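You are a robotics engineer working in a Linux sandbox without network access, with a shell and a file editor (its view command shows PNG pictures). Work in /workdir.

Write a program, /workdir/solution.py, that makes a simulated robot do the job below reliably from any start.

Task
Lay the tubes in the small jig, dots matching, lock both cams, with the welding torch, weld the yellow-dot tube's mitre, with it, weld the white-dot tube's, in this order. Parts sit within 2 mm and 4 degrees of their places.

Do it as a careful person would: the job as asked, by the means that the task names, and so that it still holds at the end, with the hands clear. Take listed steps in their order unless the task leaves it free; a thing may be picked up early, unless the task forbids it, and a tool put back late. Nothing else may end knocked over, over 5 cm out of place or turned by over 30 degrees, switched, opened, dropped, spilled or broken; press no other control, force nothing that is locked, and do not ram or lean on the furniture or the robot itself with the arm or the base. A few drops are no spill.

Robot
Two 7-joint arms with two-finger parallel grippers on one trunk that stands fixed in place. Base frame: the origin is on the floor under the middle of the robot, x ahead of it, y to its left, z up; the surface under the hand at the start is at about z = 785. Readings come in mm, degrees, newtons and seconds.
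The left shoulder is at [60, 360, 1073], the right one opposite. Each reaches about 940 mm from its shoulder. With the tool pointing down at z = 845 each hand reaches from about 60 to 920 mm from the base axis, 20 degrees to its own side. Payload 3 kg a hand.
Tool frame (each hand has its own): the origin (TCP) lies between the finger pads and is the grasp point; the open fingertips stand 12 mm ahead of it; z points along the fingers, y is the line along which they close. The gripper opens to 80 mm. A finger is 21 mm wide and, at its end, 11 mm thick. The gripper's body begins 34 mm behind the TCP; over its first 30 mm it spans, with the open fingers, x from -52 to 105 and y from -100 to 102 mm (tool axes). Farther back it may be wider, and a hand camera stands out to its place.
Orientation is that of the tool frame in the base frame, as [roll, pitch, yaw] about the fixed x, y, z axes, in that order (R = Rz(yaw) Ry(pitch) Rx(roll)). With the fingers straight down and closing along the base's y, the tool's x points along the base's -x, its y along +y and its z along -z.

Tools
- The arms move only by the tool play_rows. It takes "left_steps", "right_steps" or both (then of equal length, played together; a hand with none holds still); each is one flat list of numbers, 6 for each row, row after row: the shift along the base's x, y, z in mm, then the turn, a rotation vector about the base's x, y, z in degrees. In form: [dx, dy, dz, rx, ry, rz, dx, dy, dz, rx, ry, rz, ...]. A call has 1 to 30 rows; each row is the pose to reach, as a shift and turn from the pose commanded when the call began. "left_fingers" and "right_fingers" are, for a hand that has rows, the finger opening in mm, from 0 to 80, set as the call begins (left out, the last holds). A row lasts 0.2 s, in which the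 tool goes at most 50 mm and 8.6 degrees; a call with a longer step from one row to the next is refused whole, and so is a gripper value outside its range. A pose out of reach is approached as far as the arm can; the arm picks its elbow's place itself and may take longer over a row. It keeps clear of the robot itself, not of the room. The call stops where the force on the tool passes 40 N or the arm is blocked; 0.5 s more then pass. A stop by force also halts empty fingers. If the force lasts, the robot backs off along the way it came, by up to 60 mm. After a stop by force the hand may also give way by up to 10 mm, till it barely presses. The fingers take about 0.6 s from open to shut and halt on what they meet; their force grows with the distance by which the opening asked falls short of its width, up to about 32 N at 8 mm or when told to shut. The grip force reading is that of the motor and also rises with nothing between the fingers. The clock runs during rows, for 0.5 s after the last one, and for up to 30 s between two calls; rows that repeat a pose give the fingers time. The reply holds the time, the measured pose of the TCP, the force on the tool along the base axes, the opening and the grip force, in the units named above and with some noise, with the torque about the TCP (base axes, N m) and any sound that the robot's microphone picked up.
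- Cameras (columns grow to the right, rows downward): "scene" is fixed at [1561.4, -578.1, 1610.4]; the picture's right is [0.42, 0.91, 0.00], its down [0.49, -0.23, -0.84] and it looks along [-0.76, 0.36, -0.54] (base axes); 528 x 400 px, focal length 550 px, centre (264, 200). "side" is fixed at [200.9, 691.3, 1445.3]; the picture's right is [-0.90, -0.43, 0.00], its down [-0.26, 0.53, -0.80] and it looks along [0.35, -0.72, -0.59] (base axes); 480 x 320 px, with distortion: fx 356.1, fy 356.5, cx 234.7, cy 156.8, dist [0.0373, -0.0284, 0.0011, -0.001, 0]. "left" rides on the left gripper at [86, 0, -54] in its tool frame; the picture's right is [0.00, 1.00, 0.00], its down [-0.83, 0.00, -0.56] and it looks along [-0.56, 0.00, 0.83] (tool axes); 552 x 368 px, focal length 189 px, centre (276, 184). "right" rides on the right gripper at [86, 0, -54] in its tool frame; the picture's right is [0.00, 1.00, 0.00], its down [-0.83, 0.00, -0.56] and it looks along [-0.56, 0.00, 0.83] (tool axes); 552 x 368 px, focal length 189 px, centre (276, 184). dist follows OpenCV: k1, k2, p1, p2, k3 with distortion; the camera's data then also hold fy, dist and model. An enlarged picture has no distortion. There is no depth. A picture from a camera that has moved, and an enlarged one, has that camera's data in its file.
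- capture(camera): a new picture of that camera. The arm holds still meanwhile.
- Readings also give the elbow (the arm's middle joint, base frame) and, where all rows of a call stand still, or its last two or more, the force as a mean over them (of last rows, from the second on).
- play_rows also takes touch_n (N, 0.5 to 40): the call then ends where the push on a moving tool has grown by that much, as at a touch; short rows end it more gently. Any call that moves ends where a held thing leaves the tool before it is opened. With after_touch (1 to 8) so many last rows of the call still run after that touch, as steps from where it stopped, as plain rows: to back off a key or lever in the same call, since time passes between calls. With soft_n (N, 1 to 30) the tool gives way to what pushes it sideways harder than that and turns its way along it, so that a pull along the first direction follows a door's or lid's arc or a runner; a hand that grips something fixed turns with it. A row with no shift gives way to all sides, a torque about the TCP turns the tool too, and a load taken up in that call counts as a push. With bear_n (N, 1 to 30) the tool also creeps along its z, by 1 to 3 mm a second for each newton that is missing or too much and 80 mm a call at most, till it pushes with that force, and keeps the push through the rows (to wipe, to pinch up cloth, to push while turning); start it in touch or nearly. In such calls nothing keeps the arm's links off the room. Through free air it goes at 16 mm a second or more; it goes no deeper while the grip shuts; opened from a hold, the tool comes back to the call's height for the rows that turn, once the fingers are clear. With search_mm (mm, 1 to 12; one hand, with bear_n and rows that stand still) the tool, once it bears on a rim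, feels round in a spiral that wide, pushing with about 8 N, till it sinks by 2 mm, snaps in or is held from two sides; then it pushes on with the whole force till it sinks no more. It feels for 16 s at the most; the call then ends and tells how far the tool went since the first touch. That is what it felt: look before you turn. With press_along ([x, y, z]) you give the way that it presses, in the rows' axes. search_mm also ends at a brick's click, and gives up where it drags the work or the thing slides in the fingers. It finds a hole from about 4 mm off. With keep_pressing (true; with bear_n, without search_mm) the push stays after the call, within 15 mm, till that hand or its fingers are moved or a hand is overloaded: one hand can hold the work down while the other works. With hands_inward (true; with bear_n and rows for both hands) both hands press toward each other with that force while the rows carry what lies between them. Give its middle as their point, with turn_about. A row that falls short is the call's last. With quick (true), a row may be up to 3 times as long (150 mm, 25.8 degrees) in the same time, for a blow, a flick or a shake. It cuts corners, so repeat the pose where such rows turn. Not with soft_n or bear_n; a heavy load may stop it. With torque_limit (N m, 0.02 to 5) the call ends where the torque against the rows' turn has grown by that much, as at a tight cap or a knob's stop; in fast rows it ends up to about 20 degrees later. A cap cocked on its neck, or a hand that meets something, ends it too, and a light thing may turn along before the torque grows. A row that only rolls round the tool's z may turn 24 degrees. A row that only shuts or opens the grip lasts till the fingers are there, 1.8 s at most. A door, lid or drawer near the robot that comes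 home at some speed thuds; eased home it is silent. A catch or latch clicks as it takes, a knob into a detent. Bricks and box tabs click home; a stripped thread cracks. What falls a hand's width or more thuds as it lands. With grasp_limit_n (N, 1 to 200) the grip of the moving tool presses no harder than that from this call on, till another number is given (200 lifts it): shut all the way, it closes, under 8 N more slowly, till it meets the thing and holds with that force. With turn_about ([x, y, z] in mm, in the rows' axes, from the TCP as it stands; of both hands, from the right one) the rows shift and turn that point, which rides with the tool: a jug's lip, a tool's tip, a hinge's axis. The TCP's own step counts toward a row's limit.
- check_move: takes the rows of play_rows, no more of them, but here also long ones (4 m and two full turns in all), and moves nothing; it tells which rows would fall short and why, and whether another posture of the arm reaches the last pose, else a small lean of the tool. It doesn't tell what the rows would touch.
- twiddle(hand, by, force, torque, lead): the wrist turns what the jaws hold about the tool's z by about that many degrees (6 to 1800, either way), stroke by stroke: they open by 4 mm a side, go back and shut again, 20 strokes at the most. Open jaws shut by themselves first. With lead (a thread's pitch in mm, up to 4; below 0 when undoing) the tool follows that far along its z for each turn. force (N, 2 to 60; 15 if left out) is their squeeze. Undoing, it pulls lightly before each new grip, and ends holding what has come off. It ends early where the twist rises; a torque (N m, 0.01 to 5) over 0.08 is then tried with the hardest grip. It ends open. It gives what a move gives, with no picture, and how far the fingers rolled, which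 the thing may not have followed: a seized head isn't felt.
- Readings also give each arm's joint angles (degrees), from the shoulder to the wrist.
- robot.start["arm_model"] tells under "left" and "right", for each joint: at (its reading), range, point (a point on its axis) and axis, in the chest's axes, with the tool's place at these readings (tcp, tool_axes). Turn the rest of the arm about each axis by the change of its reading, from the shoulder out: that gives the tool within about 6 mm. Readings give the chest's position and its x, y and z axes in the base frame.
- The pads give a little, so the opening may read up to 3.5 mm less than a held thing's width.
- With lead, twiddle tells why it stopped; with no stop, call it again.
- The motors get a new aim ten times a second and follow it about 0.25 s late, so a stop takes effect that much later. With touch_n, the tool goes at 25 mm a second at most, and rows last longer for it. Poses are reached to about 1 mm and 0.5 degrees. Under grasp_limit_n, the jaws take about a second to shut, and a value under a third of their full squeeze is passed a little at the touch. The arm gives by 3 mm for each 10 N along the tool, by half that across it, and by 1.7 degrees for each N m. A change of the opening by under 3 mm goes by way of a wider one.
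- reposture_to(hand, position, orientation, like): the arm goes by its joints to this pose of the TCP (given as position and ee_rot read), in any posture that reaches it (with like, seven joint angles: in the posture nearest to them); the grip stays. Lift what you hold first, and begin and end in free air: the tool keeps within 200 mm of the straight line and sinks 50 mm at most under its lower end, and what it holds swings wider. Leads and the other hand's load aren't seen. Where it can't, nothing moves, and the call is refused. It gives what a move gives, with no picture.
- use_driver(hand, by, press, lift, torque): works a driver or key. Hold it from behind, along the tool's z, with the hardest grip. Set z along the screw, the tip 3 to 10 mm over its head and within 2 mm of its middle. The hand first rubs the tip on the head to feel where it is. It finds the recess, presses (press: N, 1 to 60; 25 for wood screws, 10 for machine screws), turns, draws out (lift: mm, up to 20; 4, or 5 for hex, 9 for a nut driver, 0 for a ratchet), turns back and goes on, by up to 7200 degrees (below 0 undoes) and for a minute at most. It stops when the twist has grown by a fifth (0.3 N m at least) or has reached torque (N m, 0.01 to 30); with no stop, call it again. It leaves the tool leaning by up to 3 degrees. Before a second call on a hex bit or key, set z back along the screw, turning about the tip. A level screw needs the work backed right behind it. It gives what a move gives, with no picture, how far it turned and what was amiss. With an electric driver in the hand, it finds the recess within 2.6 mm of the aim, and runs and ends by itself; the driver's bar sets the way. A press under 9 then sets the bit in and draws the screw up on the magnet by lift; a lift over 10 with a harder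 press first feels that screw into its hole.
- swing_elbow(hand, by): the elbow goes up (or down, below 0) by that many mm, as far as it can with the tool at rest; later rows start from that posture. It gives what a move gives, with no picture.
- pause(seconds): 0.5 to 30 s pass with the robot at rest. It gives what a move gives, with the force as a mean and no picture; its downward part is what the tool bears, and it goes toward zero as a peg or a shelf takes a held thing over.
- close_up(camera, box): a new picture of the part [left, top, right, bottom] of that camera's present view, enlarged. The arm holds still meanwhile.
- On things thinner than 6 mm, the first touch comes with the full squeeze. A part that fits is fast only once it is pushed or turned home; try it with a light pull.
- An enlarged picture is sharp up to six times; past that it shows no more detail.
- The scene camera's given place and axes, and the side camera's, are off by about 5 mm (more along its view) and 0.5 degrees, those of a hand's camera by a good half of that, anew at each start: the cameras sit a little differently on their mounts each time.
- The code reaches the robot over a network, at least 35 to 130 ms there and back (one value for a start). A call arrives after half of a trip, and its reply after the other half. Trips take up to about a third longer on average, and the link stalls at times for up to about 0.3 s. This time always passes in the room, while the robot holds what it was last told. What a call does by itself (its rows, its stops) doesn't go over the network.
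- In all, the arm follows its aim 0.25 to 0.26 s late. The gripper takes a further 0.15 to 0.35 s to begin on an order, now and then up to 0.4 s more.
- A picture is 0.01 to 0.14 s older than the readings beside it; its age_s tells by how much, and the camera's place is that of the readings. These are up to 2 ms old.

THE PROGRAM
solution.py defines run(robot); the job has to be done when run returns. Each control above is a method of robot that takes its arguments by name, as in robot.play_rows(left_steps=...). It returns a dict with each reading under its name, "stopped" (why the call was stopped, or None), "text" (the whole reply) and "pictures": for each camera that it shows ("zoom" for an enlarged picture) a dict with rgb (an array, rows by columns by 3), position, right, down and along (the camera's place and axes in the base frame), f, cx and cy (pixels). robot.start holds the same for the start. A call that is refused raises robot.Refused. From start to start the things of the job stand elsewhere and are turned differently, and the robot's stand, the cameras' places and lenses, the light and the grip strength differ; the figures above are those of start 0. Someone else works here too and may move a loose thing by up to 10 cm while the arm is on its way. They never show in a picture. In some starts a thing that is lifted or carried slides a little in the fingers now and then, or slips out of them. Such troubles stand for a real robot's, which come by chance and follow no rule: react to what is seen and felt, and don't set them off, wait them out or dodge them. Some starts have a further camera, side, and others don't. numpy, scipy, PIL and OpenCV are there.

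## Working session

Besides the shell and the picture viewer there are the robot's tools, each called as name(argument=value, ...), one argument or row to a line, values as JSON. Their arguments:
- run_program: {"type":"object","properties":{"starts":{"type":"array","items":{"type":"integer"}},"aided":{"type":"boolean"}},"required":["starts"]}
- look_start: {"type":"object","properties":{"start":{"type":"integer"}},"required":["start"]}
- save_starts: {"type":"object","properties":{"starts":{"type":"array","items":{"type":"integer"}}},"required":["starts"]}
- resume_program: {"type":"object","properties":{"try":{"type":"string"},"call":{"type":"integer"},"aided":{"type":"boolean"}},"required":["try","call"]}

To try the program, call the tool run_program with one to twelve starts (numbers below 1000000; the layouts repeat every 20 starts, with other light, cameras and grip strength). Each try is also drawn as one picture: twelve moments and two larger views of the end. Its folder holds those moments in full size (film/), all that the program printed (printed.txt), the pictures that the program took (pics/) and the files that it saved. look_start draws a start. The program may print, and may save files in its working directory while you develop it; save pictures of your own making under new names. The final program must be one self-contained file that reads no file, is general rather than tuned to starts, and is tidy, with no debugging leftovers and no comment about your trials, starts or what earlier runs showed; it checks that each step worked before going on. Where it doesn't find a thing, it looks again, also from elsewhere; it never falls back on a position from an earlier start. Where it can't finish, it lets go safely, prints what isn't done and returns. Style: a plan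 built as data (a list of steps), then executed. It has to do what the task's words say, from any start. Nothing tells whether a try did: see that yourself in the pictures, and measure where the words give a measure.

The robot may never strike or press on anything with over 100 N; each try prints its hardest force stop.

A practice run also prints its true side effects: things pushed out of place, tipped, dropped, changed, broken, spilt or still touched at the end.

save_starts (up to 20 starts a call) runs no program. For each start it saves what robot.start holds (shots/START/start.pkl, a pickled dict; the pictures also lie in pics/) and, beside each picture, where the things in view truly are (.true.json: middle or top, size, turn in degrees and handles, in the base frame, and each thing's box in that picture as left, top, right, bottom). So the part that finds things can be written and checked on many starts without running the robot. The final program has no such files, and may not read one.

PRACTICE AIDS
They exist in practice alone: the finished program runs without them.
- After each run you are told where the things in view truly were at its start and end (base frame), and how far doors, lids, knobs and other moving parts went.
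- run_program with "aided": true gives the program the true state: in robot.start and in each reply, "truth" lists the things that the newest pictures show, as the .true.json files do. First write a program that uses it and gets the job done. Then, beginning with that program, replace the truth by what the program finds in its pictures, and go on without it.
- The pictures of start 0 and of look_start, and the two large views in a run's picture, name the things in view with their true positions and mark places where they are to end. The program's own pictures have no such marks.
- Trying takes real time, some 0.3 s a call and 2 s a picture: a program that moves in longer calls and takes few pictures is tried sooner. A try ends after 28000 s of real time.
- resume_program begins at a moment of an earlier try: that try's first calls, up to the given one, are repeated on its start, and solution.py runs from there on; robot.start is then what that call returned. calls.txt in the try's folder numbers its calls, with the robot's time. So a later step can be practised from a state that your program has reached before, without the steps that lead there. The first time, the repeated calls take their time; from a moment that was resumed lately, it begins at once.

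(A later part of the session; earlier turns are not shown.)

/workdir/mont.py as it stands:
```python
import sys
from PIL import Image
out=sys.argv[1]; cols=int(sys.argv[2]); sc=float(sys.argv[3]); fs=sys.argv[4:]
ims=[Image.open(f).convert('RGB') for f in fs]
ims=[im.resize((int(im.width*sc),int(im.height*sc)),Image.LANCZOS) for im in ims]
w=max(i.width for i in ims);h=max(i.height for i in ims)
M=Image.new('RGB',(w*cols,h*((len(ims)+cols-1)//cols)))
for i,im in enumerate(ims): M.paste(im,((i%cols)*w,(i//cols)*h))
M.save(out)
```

```bash
cd /workdir && R=runs/019_start9; Q=runs/019_start1; head -8 $R/printed.txt | cut -c1-170; head -8 $Q/printed.txt | cut -c1-170;  python3 mont.py v/c9.png 4 0.9 $R/c1.png $R/c2.png $R/c4.png $R/c4s.png $R/tipw_yellow.png $R/thumb_yellow.png $Q/c2s.png $Q/c4s.png $Q/c7s.png $Q/tipw_yellow.png $Q/tipw_white.png runs/019_start4/thumb_yellow.png
```

```text
[665.  -87.5 795. ]
33.6
a1 tip [ 524.85 -501.52  791.22] tip in hand [256.94 -82.4   38.54] F [-0.2  0.8 -7.6] M tool [0.11 0.07 0.09] FL [ 0.2  0.7 -0.5]
a2 tip [ 536.95 -495.94  837.63] tip in hand [254.43 -82.87  50.9 ] F [-0.1  1.5 -8.7] M tool [ 0.15 -0.05 -0.08] FL [0.8 0.5 0.1]
a3 tip [ 529.28 -451.37  849.7 ] tip in hand [253.99 -87.52  49.01] F [  4.    2.2 -15.6] M tool [ 0.41  0.29 -0.87] FL [-0.1  0.  -0.3]
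c0 tip [ 494.94 -386.28  879.35] tip in hand [258.96 -85.7   19.56] F [-0.9  0.4 -8. ] M tool [ 0.11 -0.06 -0.08] FL [-0.5 -0.3 -0.7]
c1 tip [ 586.99 -290.72  864.12] tip in hand [259.45 -84.64  20.58] F [-0.7  0.3 -7. ] M tool [ 0.13  0.13 -0.08] FL [-0.4 -0.2  0.5]
over tip [ 586.68 -101.07  884.93] tip in hand [259.13 -84.84  19.7 ] F [-0.1 -0.2 -7.1] M tool [ 0.08 -0.   -0.15] FL [-0.4 -1.2 -0.4]
[ 465.  -137.5  795. ]
34.9
a1 tip [ 319.12 -574.61  813.76] tip in hand [255.95 -76.13  15.22] F [ 0.2 -0.8 -6.5] M tool [ 0.02 -0.07  0.04] FL [-0.3  0.3  0.2]
a2 tip [ 323.76 -574.29  872.07] tip in hand [256.18 -76.52  14.66] F [ 0.5 -0.3 -8.7] M tool [ 0.06  0.01 -0.1 ] FL [ 0.3 -0.7  0.4]
a3 tip [ 318.88 -542.96  881.28] tip in hand [256.03 -76.66  15.02] F [-0.5 -0.2 -8.2] M tool [ 0.08  0.11 -0.06] FL [-0.3 -0.3 -1. ]
c0 tip [ 298.9  -471.99  886.3 ] tip in hand [256.58 -76.32  14.66] F [-0.2 -0.6 -7.5] M tool [0.11 0.04 0.04] FL [-0.5 -0.2  0.4]
c1 tip [ 372.68 -371.67  873.09] tip in hand [256.78 -76.16  13.99] F [-1.   0.  -6.8] M tool [ 0.08  0.03 -0.13] FL [-0.3  0.1 -0.4]
over tip [ 385.64 -148.79  883.94] tip in hand [255.64 -76.65  15.08] F [-0.4 -0.6 -8. ] M tool [ 0.06 -0.03 -0.06] FL [-0.5  0.   0.1]
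```

View /workdir/v/c9.png

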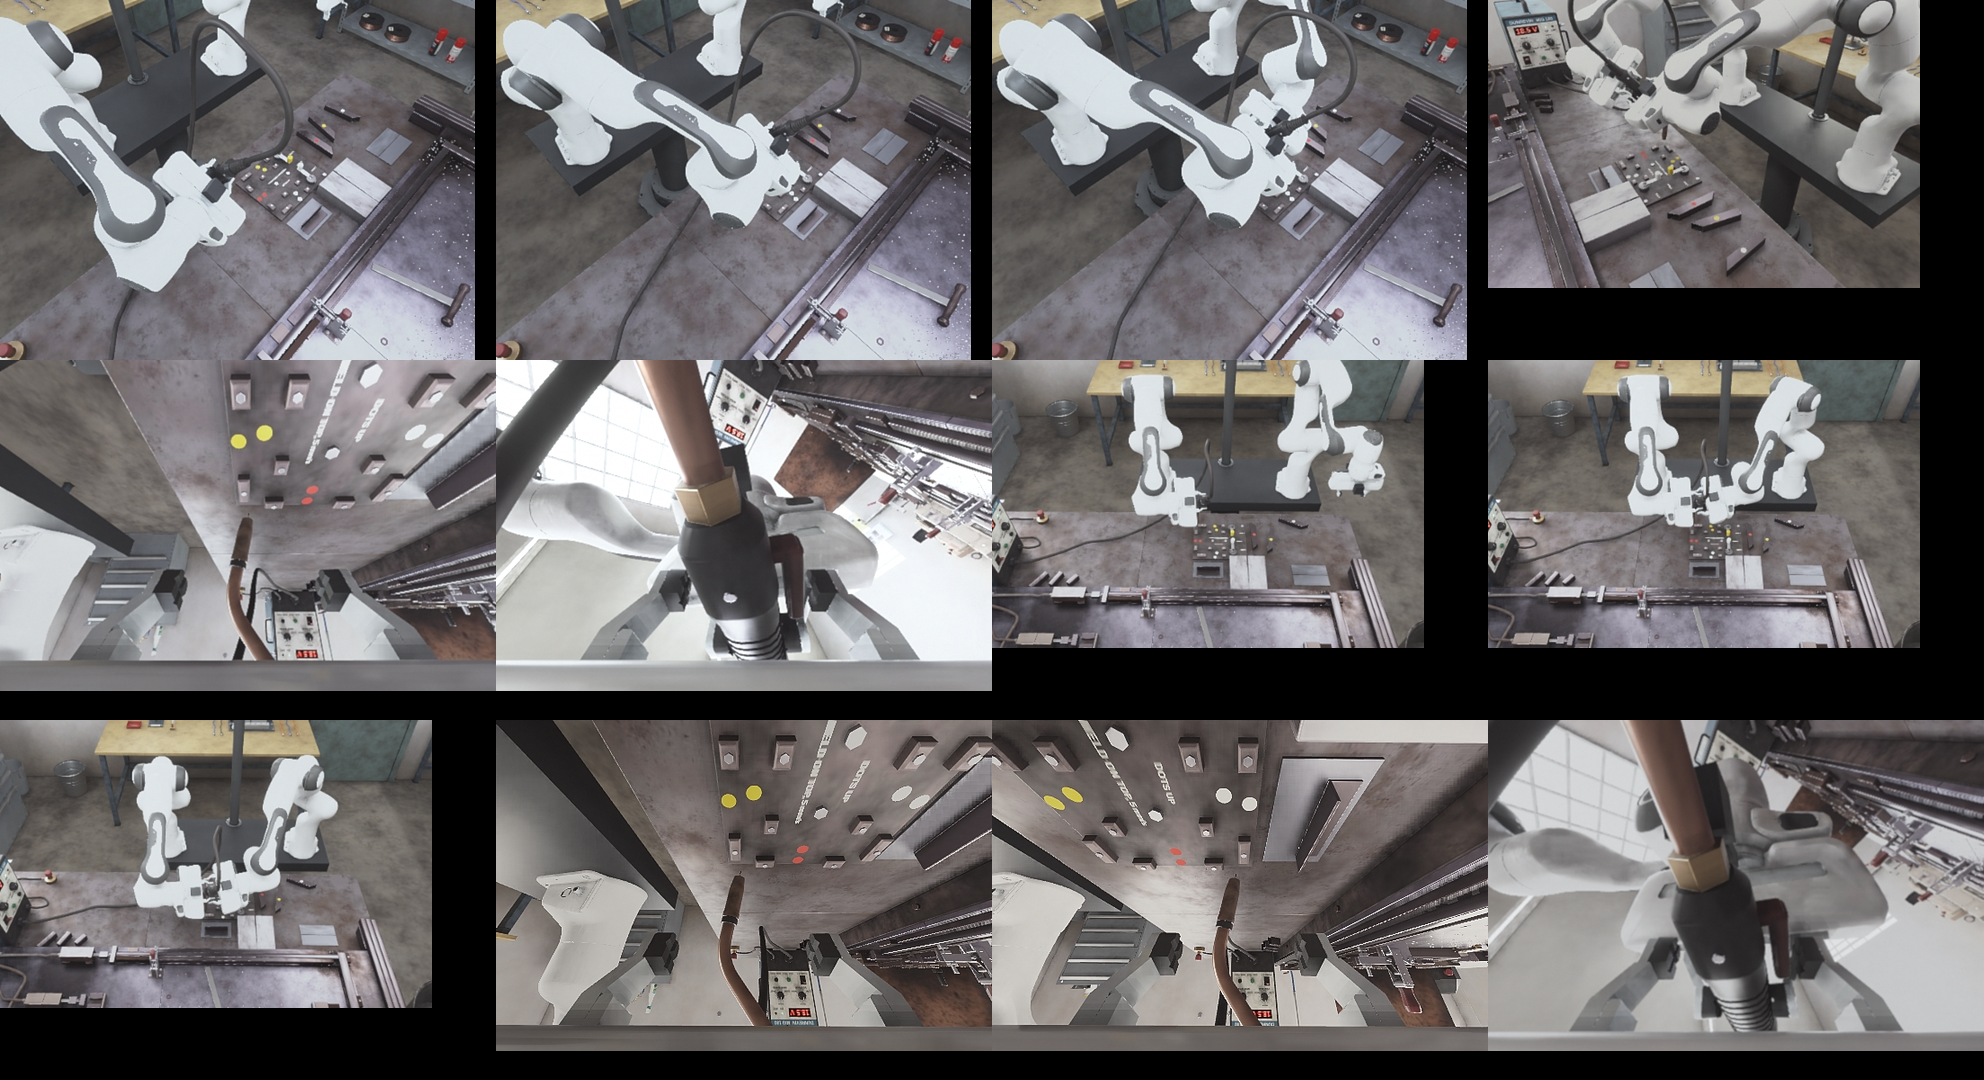

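```bash
cd /workdir && cat runs/019_start1/pics/$(ls runs/019_start1/pics | grep right.json | tail -1); cat kin.py | head -70; python3 - <<'EOF'
import pickle,numpy as np,json,glob
for s in range(20):
    d=pickle.load(open(f'shots/{s}/start.pkl','rb'))
    T={}
    for f in glob.glob(f'shots/{s}/pics/*.true.json'):
        j=json.load(open(f))
        for t in (j if isinstance(j,list) else j.get('things',j.get('truth'))): T[t['name']]=t
    pv=T.get('yellow cam lever',{}).get('pivot')
    print(s,np.round(d['left_position']),np.round(d['left_ee_rot']),np.round(d['right_position']),np.round(d['right_ee_rot']),pv,T.get('welding torch',{}).get('handles'),T.get('welding torch',{}).get('yaw'),d['chest position'])
print(d['arm_model']['left'])
EOF
```

```text
{"position": [598.8, -193.9, 1042.2], "right": [-0.7809, -0.099, 0.6167], "down": [0.5982, -0.4027, 0.6928], "along": [0.1799, 0.91, 0.3737], "f": 189.3, "cx": 276.0, "cy": 184.0, "age_s": 0.032}import numpy as np,pickle
from scipy.spatial.transform import Rotation as Rot
from lib1 import Rx,Ry,Rz,Rv,rv,DOWN
S=pickle.load(open('shots/0/start.pkl','rb'))
class Arm:
    def __init__(s,m,chest):
        s.at=np.array(m['at']); s.rng=np.array(m['range']); s.pt=np.array(m['point'])+chest
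        s.ax=np.array(m['axis']); s.ax/=np.linalg.norm(s.ax,axis=1)[:,None]
        s.tcp=np.array(m['tcp'])+chest; s.R0=np.array(m['tool_axes']).T
        s.K=np.array([np.cross(np.eye(3),a) for a in s.ax]); s.K2=s.K@s.K
    def fk(s,q):
        R=np.eye(3); t=np.zeros(3); P=[];A=[]
        d=np.radians(q-s.at)
        E=np.eye(3)+np.sin(d)[:,None,None]*s.K+(1-np.cos(d))[:,None,None]*s.K2
        for i in range(7):
            P.append(R@s.pt[i]+t);A.append(R@s.ax[i])
            t=t+R@(s.pt[i]-E[i]@s.pt[i]); R=R@E[i]
        return R@s.tcp+t,R@s.R0,np.array(P),np.array(A)
    def ik(s,p,R,q,it=60,gain=0.3):
        q=np.array(q,float); mid=s.rng.mean(1); half=(s.rng[:,1]-s.rng[:,0])/2
        for k in range(it):
            p1,R1,P,A=s.fk(q)
            e=np.r_[(p-p1)/300,np.radians(rv(R@R1.T))]
            J=np.vstack([np.cross(A,p1-P).T/300,A.T])
            Ji=J.T@np.linalg.inv(J@J.T+1e-3*np.eye(6))
            n=np.linalg.norm(e)
            if n>.3: e*=.3/n
            z=-gain*((q-mid)/half)**5*(k<it-8)
            q=np.clip(q+np.degrees(Ji@e+(np.eye(7)-Ji@J)@z),s.rng[:,0],s.rng[:,1])
        p1,R1,P,A=s.fk(q)
        return q,np.linalg.norm(p-p1)+3*np.linalg.norm(rv(R@R1.T))
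    def margin(s,q): return np.min(np.minimum(q-s.rng[:,0],s.rng[:,1]-q)-[0,0,0,25,0,0,0])
ARM={h:Arm(S['arm_model'][h],np.array(S['chest position'])) for h in('left','right')}
def torch_R(psi,theta,phi=0):
    # columns: a (back along the handle), t (trigger side), m
    e=np.radians(40+theta)
    a=np.array([np.cos(e),0,np.sin(e)]); t=np.array([np.sin(e),0,-np.cos(e)])
    return Rz(psi)@Rx(phi)@np.c_[a,t,np.cross(t,a)]
TIP=np.array([-251.8,75.9,0])
def hands(tip,T,sR,sL,cR=1,cL=1,aR=8):
    a,t,m=T.T; G=tip-T@TIP
    def fr(z,c,s):
        z=z*np.cos(np.radians(s))+a*np.sin(np.radians(s))
        y=t*np.sign(np.dot(np.cross(t,z),-a*c)); return np.c_[np.cross(y,z),y,z]
    return (G+aR*a,fr(-m,cR,sR)),(G-27*a+5*t,fr(m,cL,sL))
0 [ 584.  340. 1101.] [-180.    0. -180.] [ 654. -221. 1108.] [-180.    0.  180.] [548.0, 10.0, 796.0] [[611.0, -333.0, 804.0]] -1.0 [0.1, 0.1, 1072.9]
1 [ 466.  250. 1133.] [-180.    0.  180.] [ 622. -152. 1119.] [-180.    0. -180.] [398.0, 10.0, 796.0] [[467.0, -364.0, 804.0]] -3.0 [-0.1, 0.1, 1073.0]
2 [ 514.  270. 1127.] [180.   0. 180.] [ 573. -164. 1166.] [ 180.    0. -180.] [448.0, -40.0, 796.0] [[530.0, -356.0, 804.0]] -4.0 [0.0, -0.0, 1073.0]
3 [ 488.  237. 1099.] [ 180.    0. -180.] [ 644. -248. 1101.] [ 180.    0. -180.] [598.0, -40.0, 796.0] [[673.0, -350.0, 804.0]] -4.0 [0.1, 0.0, 1073.1]
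4 [ 515.  346. 1099.] [-180.    0. -180.] [ 407.  -50. 1105.] [-180.    0. -180.] [598.0, 60.0, 796.0] [[679.0, -296.0, 804.0]] -6.0 [0.1, -0.0, 1072.9]
5 [ 464.  306. 1104.] [180.   0. 180.] [ 678. -141. 1068.] [180.   0. 180.] [548.0, 60.0, 796.0] [[623.0, -247.0, 804.0]] -2.0 [0.0, -0.1, 1072.9]
6 [ 503.  191. 1175.] [180.   0. 180.] [ 557. -264. 1160.] [ 180.    0. -180.] [598.0, -40.0, 796.0] [[654.0, -401.0, 804.0]] 0.0 [0.0, 0.0, 1073.0]
7 [ 459.  272. 1089.] [-180.    0. -180.] [ 530. -172. 1123.] [-180.    0.  180.] [498.0, 10.0, 796.0] [[557.0, -346.0, 804.0]] 1.0 [0.1, -0.1, 1072.9]
8 [ 453.  285. 1083.] [180.   0. 180.] [ 500. -187. 1160.] [ 180.    0. -180.] [498.0, 10.0, 796.0] [[571.0, -328.0, 804.0]] -2.0 [0.1, -0.1, 1072.9]
9 [ 440.  337. 1104.] [-180.    0.  180.] [ 592. -118. 1078.] [180.   0. 180.] [598.0, 60.0, 796.0] [[677.0, -291.0, 804.0]] -5.0 [-0.1, 0.1, 1073.1]
10 [ 426.  304. 1078.] [180.   0. 180.] [ 629.  -67. 1125.] [-180.    0. -180.] [598.0, 110.0, 796.0] [[655.0, -244.0, 804.0]] 3.0 [0.0, -0.1, 1073.2]
11 [ 572.  313. 1090.] [ 180.    0. -180.] [ 511. -234. 1149.] [180.   0. 180.] [448.0, -40.0, 796.0] [[505.0, -356.0, 803.0]] 1.0 [0.1, -0.0, 1073.1]
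12 [ 592.  311. 1099.] [-180.    0.  180.] [ 632. -125. 1114.] [ 180.    0. -180.] [448.0, 10.0, 796.0] [[524.0, -309.0, 804.0]] -3.0 [-0.0, -0.1, 1073.1]
13 [ 378.  361. 1074.] [-180.    0. -180.] [ 665.  -67. 1137.] [ 180.    0. -180.] [498.0, 110.0, 796.0] [[562.0, -226.0, 804.0]] -1.0 [-0.0, -0.1, 1073.2]
14 [ 582.  297. 1088.] [180.   0. 180.] [ 496. -218. 1105.] [180.   0. 180.] [498.0, -40.0, 796.0] [[556.0, -395.0, 804.0]] 2.0 [0.1, -0.0, 1072.9]
15 [ 542.  402. 1106.] [-180.    0. -180.] [ 533. -132. 1139.] [ 180.    0. -180.] [548.0, 60.0, 796.0] [[611.0, -280.0, 804.0]] 2.0 [0.0, -0.3, 1073.0]
16 [ 467.  422. 1106.] [-180.    0.  180.] [ 541.  -16. 1150.] [ 180.    0. -180.] [498.0, 110.0, 796.0] [[561.0, -194.0, 803.0]] -2.0 [-0.0, 0.1, 1073.0]
17 [ 627.  252. 1109.] [180.   0. 180.] [ 581. -204. 1119.] [ 180.    0. -180.] [448.0, -40.0, 796.0] [[515.0, -368.0, 804.0]] -1.0 [-0.1, -0.1, 1073.1]
18 [ 454.  345. 1088.] [-180.    0.  180.] [ 630. -109. 1084.] [-180.    0. -180.] [498.0, 110.0, 796.0] [[569.0, -224.0, 804.0]] -2.0 [-0.1, -0.2, 1073.1]
19 [ 437.  357. 1167.] [ 180.    0. -180.] [ 561. -100. 1126.] [180.   0. 180.] [548.0, 110.0, 796.0] [[615.0, -233.0, 804.0]] -2.0 [-0.1, -0.0, 1073.1]
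{'at': [3.11, -33.1, -2.19, 136.53, -1.23, 76.55, 1.56], 'range': [[-164.0, 164.0], [-99.0, 99.0], [-164.0, 164.0], [6.0, 174.0], [-164.0, 164.0], [-33.0, 179.0], [-209.0, 119.0]], 'point': [[60.0, 360.0, 0.0], [60.0, 360.0, 0.0], [-112.3, 369.3, 264.7], [-43.2, 368.8, 309.7], [349.4, 359.8, 300.6], [349.4, 359.8, 300.6], [437.3, 357.5, 193.6]], 'axis': [[0.0, 0.0, -1.0], [0.0542, 0.9985, 0.0], [0.5453, -0.0296, -0.8377], [0.0222, 0.9995, -0.0209], [-0.9722, 0.0264, 0.2326], [0.0272, 0.9996, 0.0], [0.0, 0.0, 1.0]], 'slides': [False, False, False, False, False, False, False], 'tcp': [437.3, 357.5, 93.6], 'tool_axes': [[-1.0, 0.0, 0.0], [0.0, 1.0, 0.0], [0.0, 0.0, -1.0]]}
```

```bash
cd /workdir; ls; ls runs; cat lib1.py; cat stage1.py
```

```text
e2.py
e3.py
e4.py
e5.py
e6.py
kin.py
lib0.py
lib1.py
mont.py
o1.py
pics
runs
s2.py
s3.py
s4.py
shots
solution.py
stage1.py
start0
survey.py
tab.py
v
002_start0
003_start0
004_start1
004_start4
006_start0
007_start0
008_start0
009_start0
010_start0
011_start2
011_start20
011_start5
012_start20
012_start5
013_start5
014_start5
015_start5
016_start20
017_start1
017_start4
018_start1
018_start4
019_start1
019_start4
019_start9
import numpy as np, pickle
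from scipy.spatial.transform import Rotation as Rot
from PIL import Image
np.set_printoptions(precision=2,suppress=True,linewidth=200)
DOWN=np.array([[-1.,0,0],[0,1,0],[0,0,-1]])
def Rz(a): return Rot.from_euler('z',a,degrees=True).as_matrix()
def Ry(a): return Rot.from_euler('y',a,degrees=True).as_matrix()
def Rx(a): return Rot.from_euler('x',a,degrees=True).as_matrix()
def Rv(v): return Rot.from_rotvec(v,degrees=True).as_matrix()
def rv(R): return Rot.from_matrix(R).as_rotvec(degrees=True)
def wrap(a): return (a+180)%360-180
class B:
    def __init__(s,robot):
        s.r=robot; s.last=robot.start
        if 'left_position' not in s.last: s.last=robot.pause(seconds=0.5)
    def p(s,h): return np.array(s.last[h+'_position'],float)
    def R(s,h): return Rot.from_euler('xyz',s.last[h+'_ee_rot'],degrees=True).as_matrix()
    def q(s,h): return np.array(s.last[h+'_joint angles'])
    def F(s,h): return np.array(s.last[h+'_wrist_force'])
    def M(s,h): return np.array(s.last[h+'_ft_torque'])
    def play(s,**a):
        s.last=s.r.play_rows(**a)
        ex=[l for l in s.last['text'].split('\n') if not any(l.startswith(k) for k in('clock','left_','right_','chest','left joints','right joints','stops so'))]
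        if ex: print('   !',s.last['clock'],ex)
        return s.last
    def path(s,h,poses,fing=None,**kw):
        for i in range(0,len(poses),30):
            p0,R0=s.p(h),s.R(h)
            a={h+'_steps':[float(x) for p,R in poses[i:i+30] for x in np.r_[p-p0,rv(R@R0.T)]]}
            if fing is not None: a[h+'_fingers']=fing
            s.play(**a,**kw)
            if s.last['stopped']: break
        return s.last
    def go(s,h,p=None,R=None,fing=None,v=40,w=7,hold=0,turn=None,**kw):
        p0,R0=s.p(h),s.R(h)
        p=p0 if p is None else np.array(p,float); R=R0 if R is None else R
        d=p-p0; r=rv(R@R0.T) if turn is None else np.array([0,0,turn])
        n=max(1,int(np.ceil(max(np.linalg.norm(d)/v,np.linalg.norm(r)/w))))
        ts=[min(1,(i+1)/n) for i in range(n+hold)]
        return s.path(h,[(p0+d*t,Rv(r*t)@R0) for t in ts],fing,**kw)
    def settle(s,h,p,R,n=2):
        for i in range(n):
            e=np.array(p)-s.p(h); er=rv(R@s.R(h).T)
            print('   err',e,er)
            if np.linalg.norm(e)<.25 and np.linalg.norm(er)<.15: break
            s.go(h,p,R,hold=1)
    def snap(s,cam,name,box=None):
        r=s.r.capture(camera=cam) if box is None else s.r.close_up(camera=cam,box=box)
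        P=r['pictures'][cam if box is None else 'zoom']
        pickle.dump({'pic':P,'truth':r.get('truth'),'text':r['text'],'last':{k:v for k,v in s.last.items() if k!='pictures'}},open(name+'.pkl','wb'))
        Image.fromarray(P['rgb']).save(name+'.png')
        return truth(r)
def truth(r):
    return {t['name']:t for t in r.get('truth') or []}
def look(b,h,tgt,dist,yaw,tilt):
    R=Rz(yaw)@Ry(34-tilt)@DOWN
    along=R@np.array([-0.56,0,0.83]); along/=np.linalg.norm(along)
    cam=np.array(tgt)-along*dist
    b.go(h,cam-R@[86,0,-54],R,hold=1)
def yaw_of(R): return np.degrees(np.arctan2(-R[1,0],-R[0,0]))
def torch_R(psi,theta,phi=0):
    e=np.radians(40+theta)
    a=np.array([np.cos(e),0,np.sin(e)]); t=np.array([np.sin(e),0,-np.cos(e)])
    return Rz(psi)@Rx(phi)@np.c_[a,t,np.cross(t,a)]
TIP=np.array([-251.8,75.9,0]); NOZ=np.array([-231.3,50,0])
def torch_truth(T):
    G=np.array(T['welding torch']['handles'][0]); N=np.array(T['gas nozzle']['centre']); m=np.array(T['torch trigger']['axis'])
    d=(N-G)/np.linalg.norm(N-G); m=m-d*(m@d); m/=np.linalg.norm(m)
    d0=NOZ/np.linalg.norm(NOZ); m0=np.array([0,0,1.])
    sg=-1
    R=np.c_[d,m,np.cross(d,m)]@np.c_[d0,m0,sg*np.cross(d0,m0)].T
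    return N-R@NOZ,R
def hand_frames(T,sL=0):
    a,t,m=T.T
    def fr(z):
        return np.c_[-a,np.cross(z,-a),z]
    return fr(-m),fr(m)
def heard(r): return [l for l in r['text'].split('\n') if 'heard' in l]
import numpy as np, pickle
from scipy.spatial.transform import Rotation as Rot
from PIL import Image
np.set_printoptions(precision=2,suppress=True,linewidth=200)
DOWN=np.array([[-1.,0,0],[0,1,0],[0,0,-1]])
def Rz(a): return Rot.from_euler('z',a,degrees=True).as_matrix()
def Ry(a): return Rot.from_euler('y',a,degrees=True).as_matrix()
def Rx(a): return Rot.from_euler('x',a,degrees=True).as_matrix()
def Rv(v): return Rot.from_rotvec(v,degrees=True).as_matrix()
def rv(R): return Rot.from_matrix(R).as_rotvec(degrees=True)
def wrap(a): return (a+180)%360-180
class B:
    def __init__(s,robot):
        s.r=robot; s.last=robot.start
        if 'left_position' not in s.last: s.last=robot.pause(seconds=0.5)
    def p(s,h): return np.array(s.last[h+'_position'],float)
    def R(s,h): return Rot.from_euler('xyz',s.last[h+'_ee_rot'],degrees=True).as_matrix()
    def q(s,h): return np.array(s.last[h+'_joint angles'])
    def F(s,h): return np.array(s.last[h+'_wrist_force'])
    def M(s,h): return np.array(s.last[h+'_ft_torque'])
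    def play(s,**a):
        s.last=s.r.play_rows(**a)
        ex=[l for l in s.last['text'].split('\n') if not any(l.startswith(k) for k in('clock','left_','right_','chest','left joints','right joints','stops so'))]
        if ex: print('   !',s.last['clock'],ex)
        return s.last
    def path(s,h,poses,fing=None,**kw):
        for i in range(0,len(poses),30):
            p0,R0=s.p(h),s.R(h)
            a={h+'_steps':[float(x) for p,R in poses[i:i+30] for x in np.r_[p-p0,rv(R@R0.T)]]}
            if fing is not None: a[h+'_fingers']=fing
            s.play(**a,**kw)
            if s.last['stopped']: break
        return s.last
    def go(s,h,p=None,R=None,fing=None,v=40,w=7,hold=0,turn=None,**kw):
        p0,R0=s.p(h),s.R(h)
        p=p0 if p is None else np.array(p,float); R=R0 if R is None else R
        d=p-p0; r=rv(R@R0.T) if turn is None else np.array([0,0,turn])
        n=max(1,int(np.ceil(max(np.linalg.norm(d)/v,np.linalg.norm(r)/w))))
        ts=[min(1,(i+1)/n) for i in range(n+hold)]
        return s.path(h,[(p0+d*t,Rv(r*t)@R0) for t in ts],fing,**kw)
    def settle(s,h,p,R,n=2):
        for i in range(n):
            e=np.array(p)-s.p(h); er=rv(R@s.R(h).T)
            print('   err',e,er)
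            if np.linalg.norm(e)<.25 and np.linalg.norm(er)<.15: break
            s.go(h,p,R,hold=1)
    def snap(s,cam,name,box=None):
        r=s.r.capture(camera=cam) if box is None else s.r.close_up(camera=cam,box=box)
        P=r['pictures'][cam if box is None else 'zoom']
        pickle.dump({'pic':P,'truth':r.get('truth'),'text':r['text'],'last':{k:v for k,v in s.last.items() if k!='pictures'}},open(name+'.pkl','wb'))
        Image.fromarray(P['rgb']).save(name+'.png')
        return truth(r)
def truth(r):
    return {t['name']:t for t in r.get('truth') or []}
def look(b,h,tgt,dist,yaw,tilt):
    R=Rz(yaw)@Ry(34-tilt)@DOWN
    along=R@np.array([-0.56,0,0.83]); along/=np.linalg.norm(along)
    cam=np.array(tgt)-along*dist
    b.go(h,cam-R@[86,0,-54],R,hold=1)
def yaw_of(R): return np.degrees(np.arctan2(-R[1,0],-R[0,0]))
def torch_R(psi,theta,phi=0):
    e=np.radians(40+theta)
    a=np.array([np.cos(e),0,np.sin(e)]); t=np.array([np.sin(e),0,-np.cos(e)])
    return Rz(psi)@Rx(phi)@np.c_[a,t,np.cross(t,a)]
TIP=np.array([-251.8,75.9,0]); NOZ=np.array([-231.3,50,0])
def torch_truth(T):
    G=np.array(T['welding torch']['handles'][0]); N=np.array(T['gas nozzle']['centre']); m=np.array(T['torch trigger']['axis'])
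    d=(N-G)/np.linalg.norm(N-G); m=m-d*(m@d); m/=np.linalg.norm(m)
    d0=NOZ/np.linalg.norm(NOZ); m0=np.array([0,0,1.])
    sg=-1
    R=np.c_[d,m,np.cross(d,m)]@np.c_[d0,m0,sg*np.cross(d0,m0)].T
    return N-R@NOZ,R
def run(robot):
    b=B(robot); h='left'
    T=truth(robot.start)
    c=(np.array(T['white cam lever']['pivot'])+T['yellow cam lever']['pivot'])/2
    O=np.array([round(c[0]/5)*5,c[1]-147.5,795])
    b.go('right',[550,-400,1100])
    todo=[('mitred bar',(0,2.5),0),('yellow-dot tube',(-67.5,62.5),-8),('white-dot tube',(67.5,62.5),-8)]
    while todo:
        name,at,off=todo[0]
        t=T[name]
        for k in range(3):
            yaw=t['yaw']
            g=np.array(t['centre'])+Rz(yaw)@[off,0,0]; g[2]=809
            base=yaw+(90 if 'bar' in name else 0)
            gy=(base+90)%180-90
            py=wrap(gy+(-90-yaw))
            if py>100: py-=360
            R=Rz(gy)@DOWN
            b.go(h,np.r_[g[:2],900],R,fing=38)
            b.go(h,g+[0,0,30],R)
            t2=b.snap(h,'pre')[name]
            if t2['centre']==t['centre']: break
            t=t2
        b.go(h,g,R,v=10,touch_n=8)
        b.go(h,fing=0,hold=3); print('grip',b.last[h+'_finger_gap'],b.last[h+'_grip_force'],b.F(h),b.M(h),b.p(h)-g)
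        P=O+[at[0],at[1]-off,24]; R=Rz(py)@DOWN
        n=int(max(np.linalg.norm(P-g)/40,abs(py-gy)/8))+1
        poses=[(g+[0,0,32],Rz(gy)@DOWN),(g+[0,0,62],Rz(gy)@DOWN)]+[(np.r_[(g+(P-g)*t)[:2],871],Rz(gy+(py-gy)*t)@DOWN) for t in np.arange(1,n+1)/n]+[(P+[0,0,38],R),(P+[0,0,29 if 'tube' in name else 18],R)]
        b.path(h,poses)
        if b.last['stopped']:
            b.go(h,np.r_[g[:2],900],Rz(gy)@DOWN,fing=38); T.update(b.snap(h,'pre')); continue
        todo.pop(0)
        if 'tube' in name:
            P=P-[0,4.5,0]
            b.path(h,[(P+[0,4.5,24],R),(P+[0,4.5,20],R),(P+[0,0,20],R),(P+[0,0,20],R)],touch_n=10); print('  slid',b.p(h)-P,b.F(h))
        b.go(h,P-[0,0,2],R,v=3,touch_n=10)
        if 'bar' in name: b.go(h,P-[0,4,-.5],R,v=2,touch_n=5)
        pass; print('placed',b.p(h)-P,b.F(h),b.M(h),b.q(h))
        b.go(h,fing=36,hold=2)
        b.go(h,np.r_[P[:2],920],R,v=20)
        b.go(h,np.r_[P[:2],920],Rz(0)@DOWN,turn=-py)
        print(b.snap(h,'done_'+name[0]).get(name))
    for name,sg in [('yellow cam lever',1),('white cam lever',-1)]:
        piv=O+[-67.5*sg,147.5,0]
        def pose(a):
            return piv+Rz(a*sg)@[45*sg,0,0]+[0,0,38],Rz(a*sg)@DOWN
        p,R=pose(0)
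        b.go(h,p+[0,0,70],R,fing=30); b.go(h,p+[0,0,25],R)
        b.go(h,p,R,v=5,touch_n=8)
        b.go(h,fing=0,hold=3); print('knob',b.last[h+'_finger_gap'],b.F(h),b.M(h),b.p(h)-p)
        for a0 in range(0,90,30):
            b.path(h,[pose(a) for a in np.arange(a0+3,a0+31,3)])
            print(a0+30,b.F(h),b.M(h),b.p(h)-pose(a0+30)[0],b.snap(h,'cam').get(name,{}).get('now'))
        b.go(h,fing=30,hold=2)
        b.go(h,b.p(h)+[0,0,80]); b.go(h,R=DOWN)
    look(b,h,O+[0,70,0],260,0,25); b.snap(h,'fin',[126,84,426,284])
    b.go(h,[500,300,1050],DOWN,fing=80)
```

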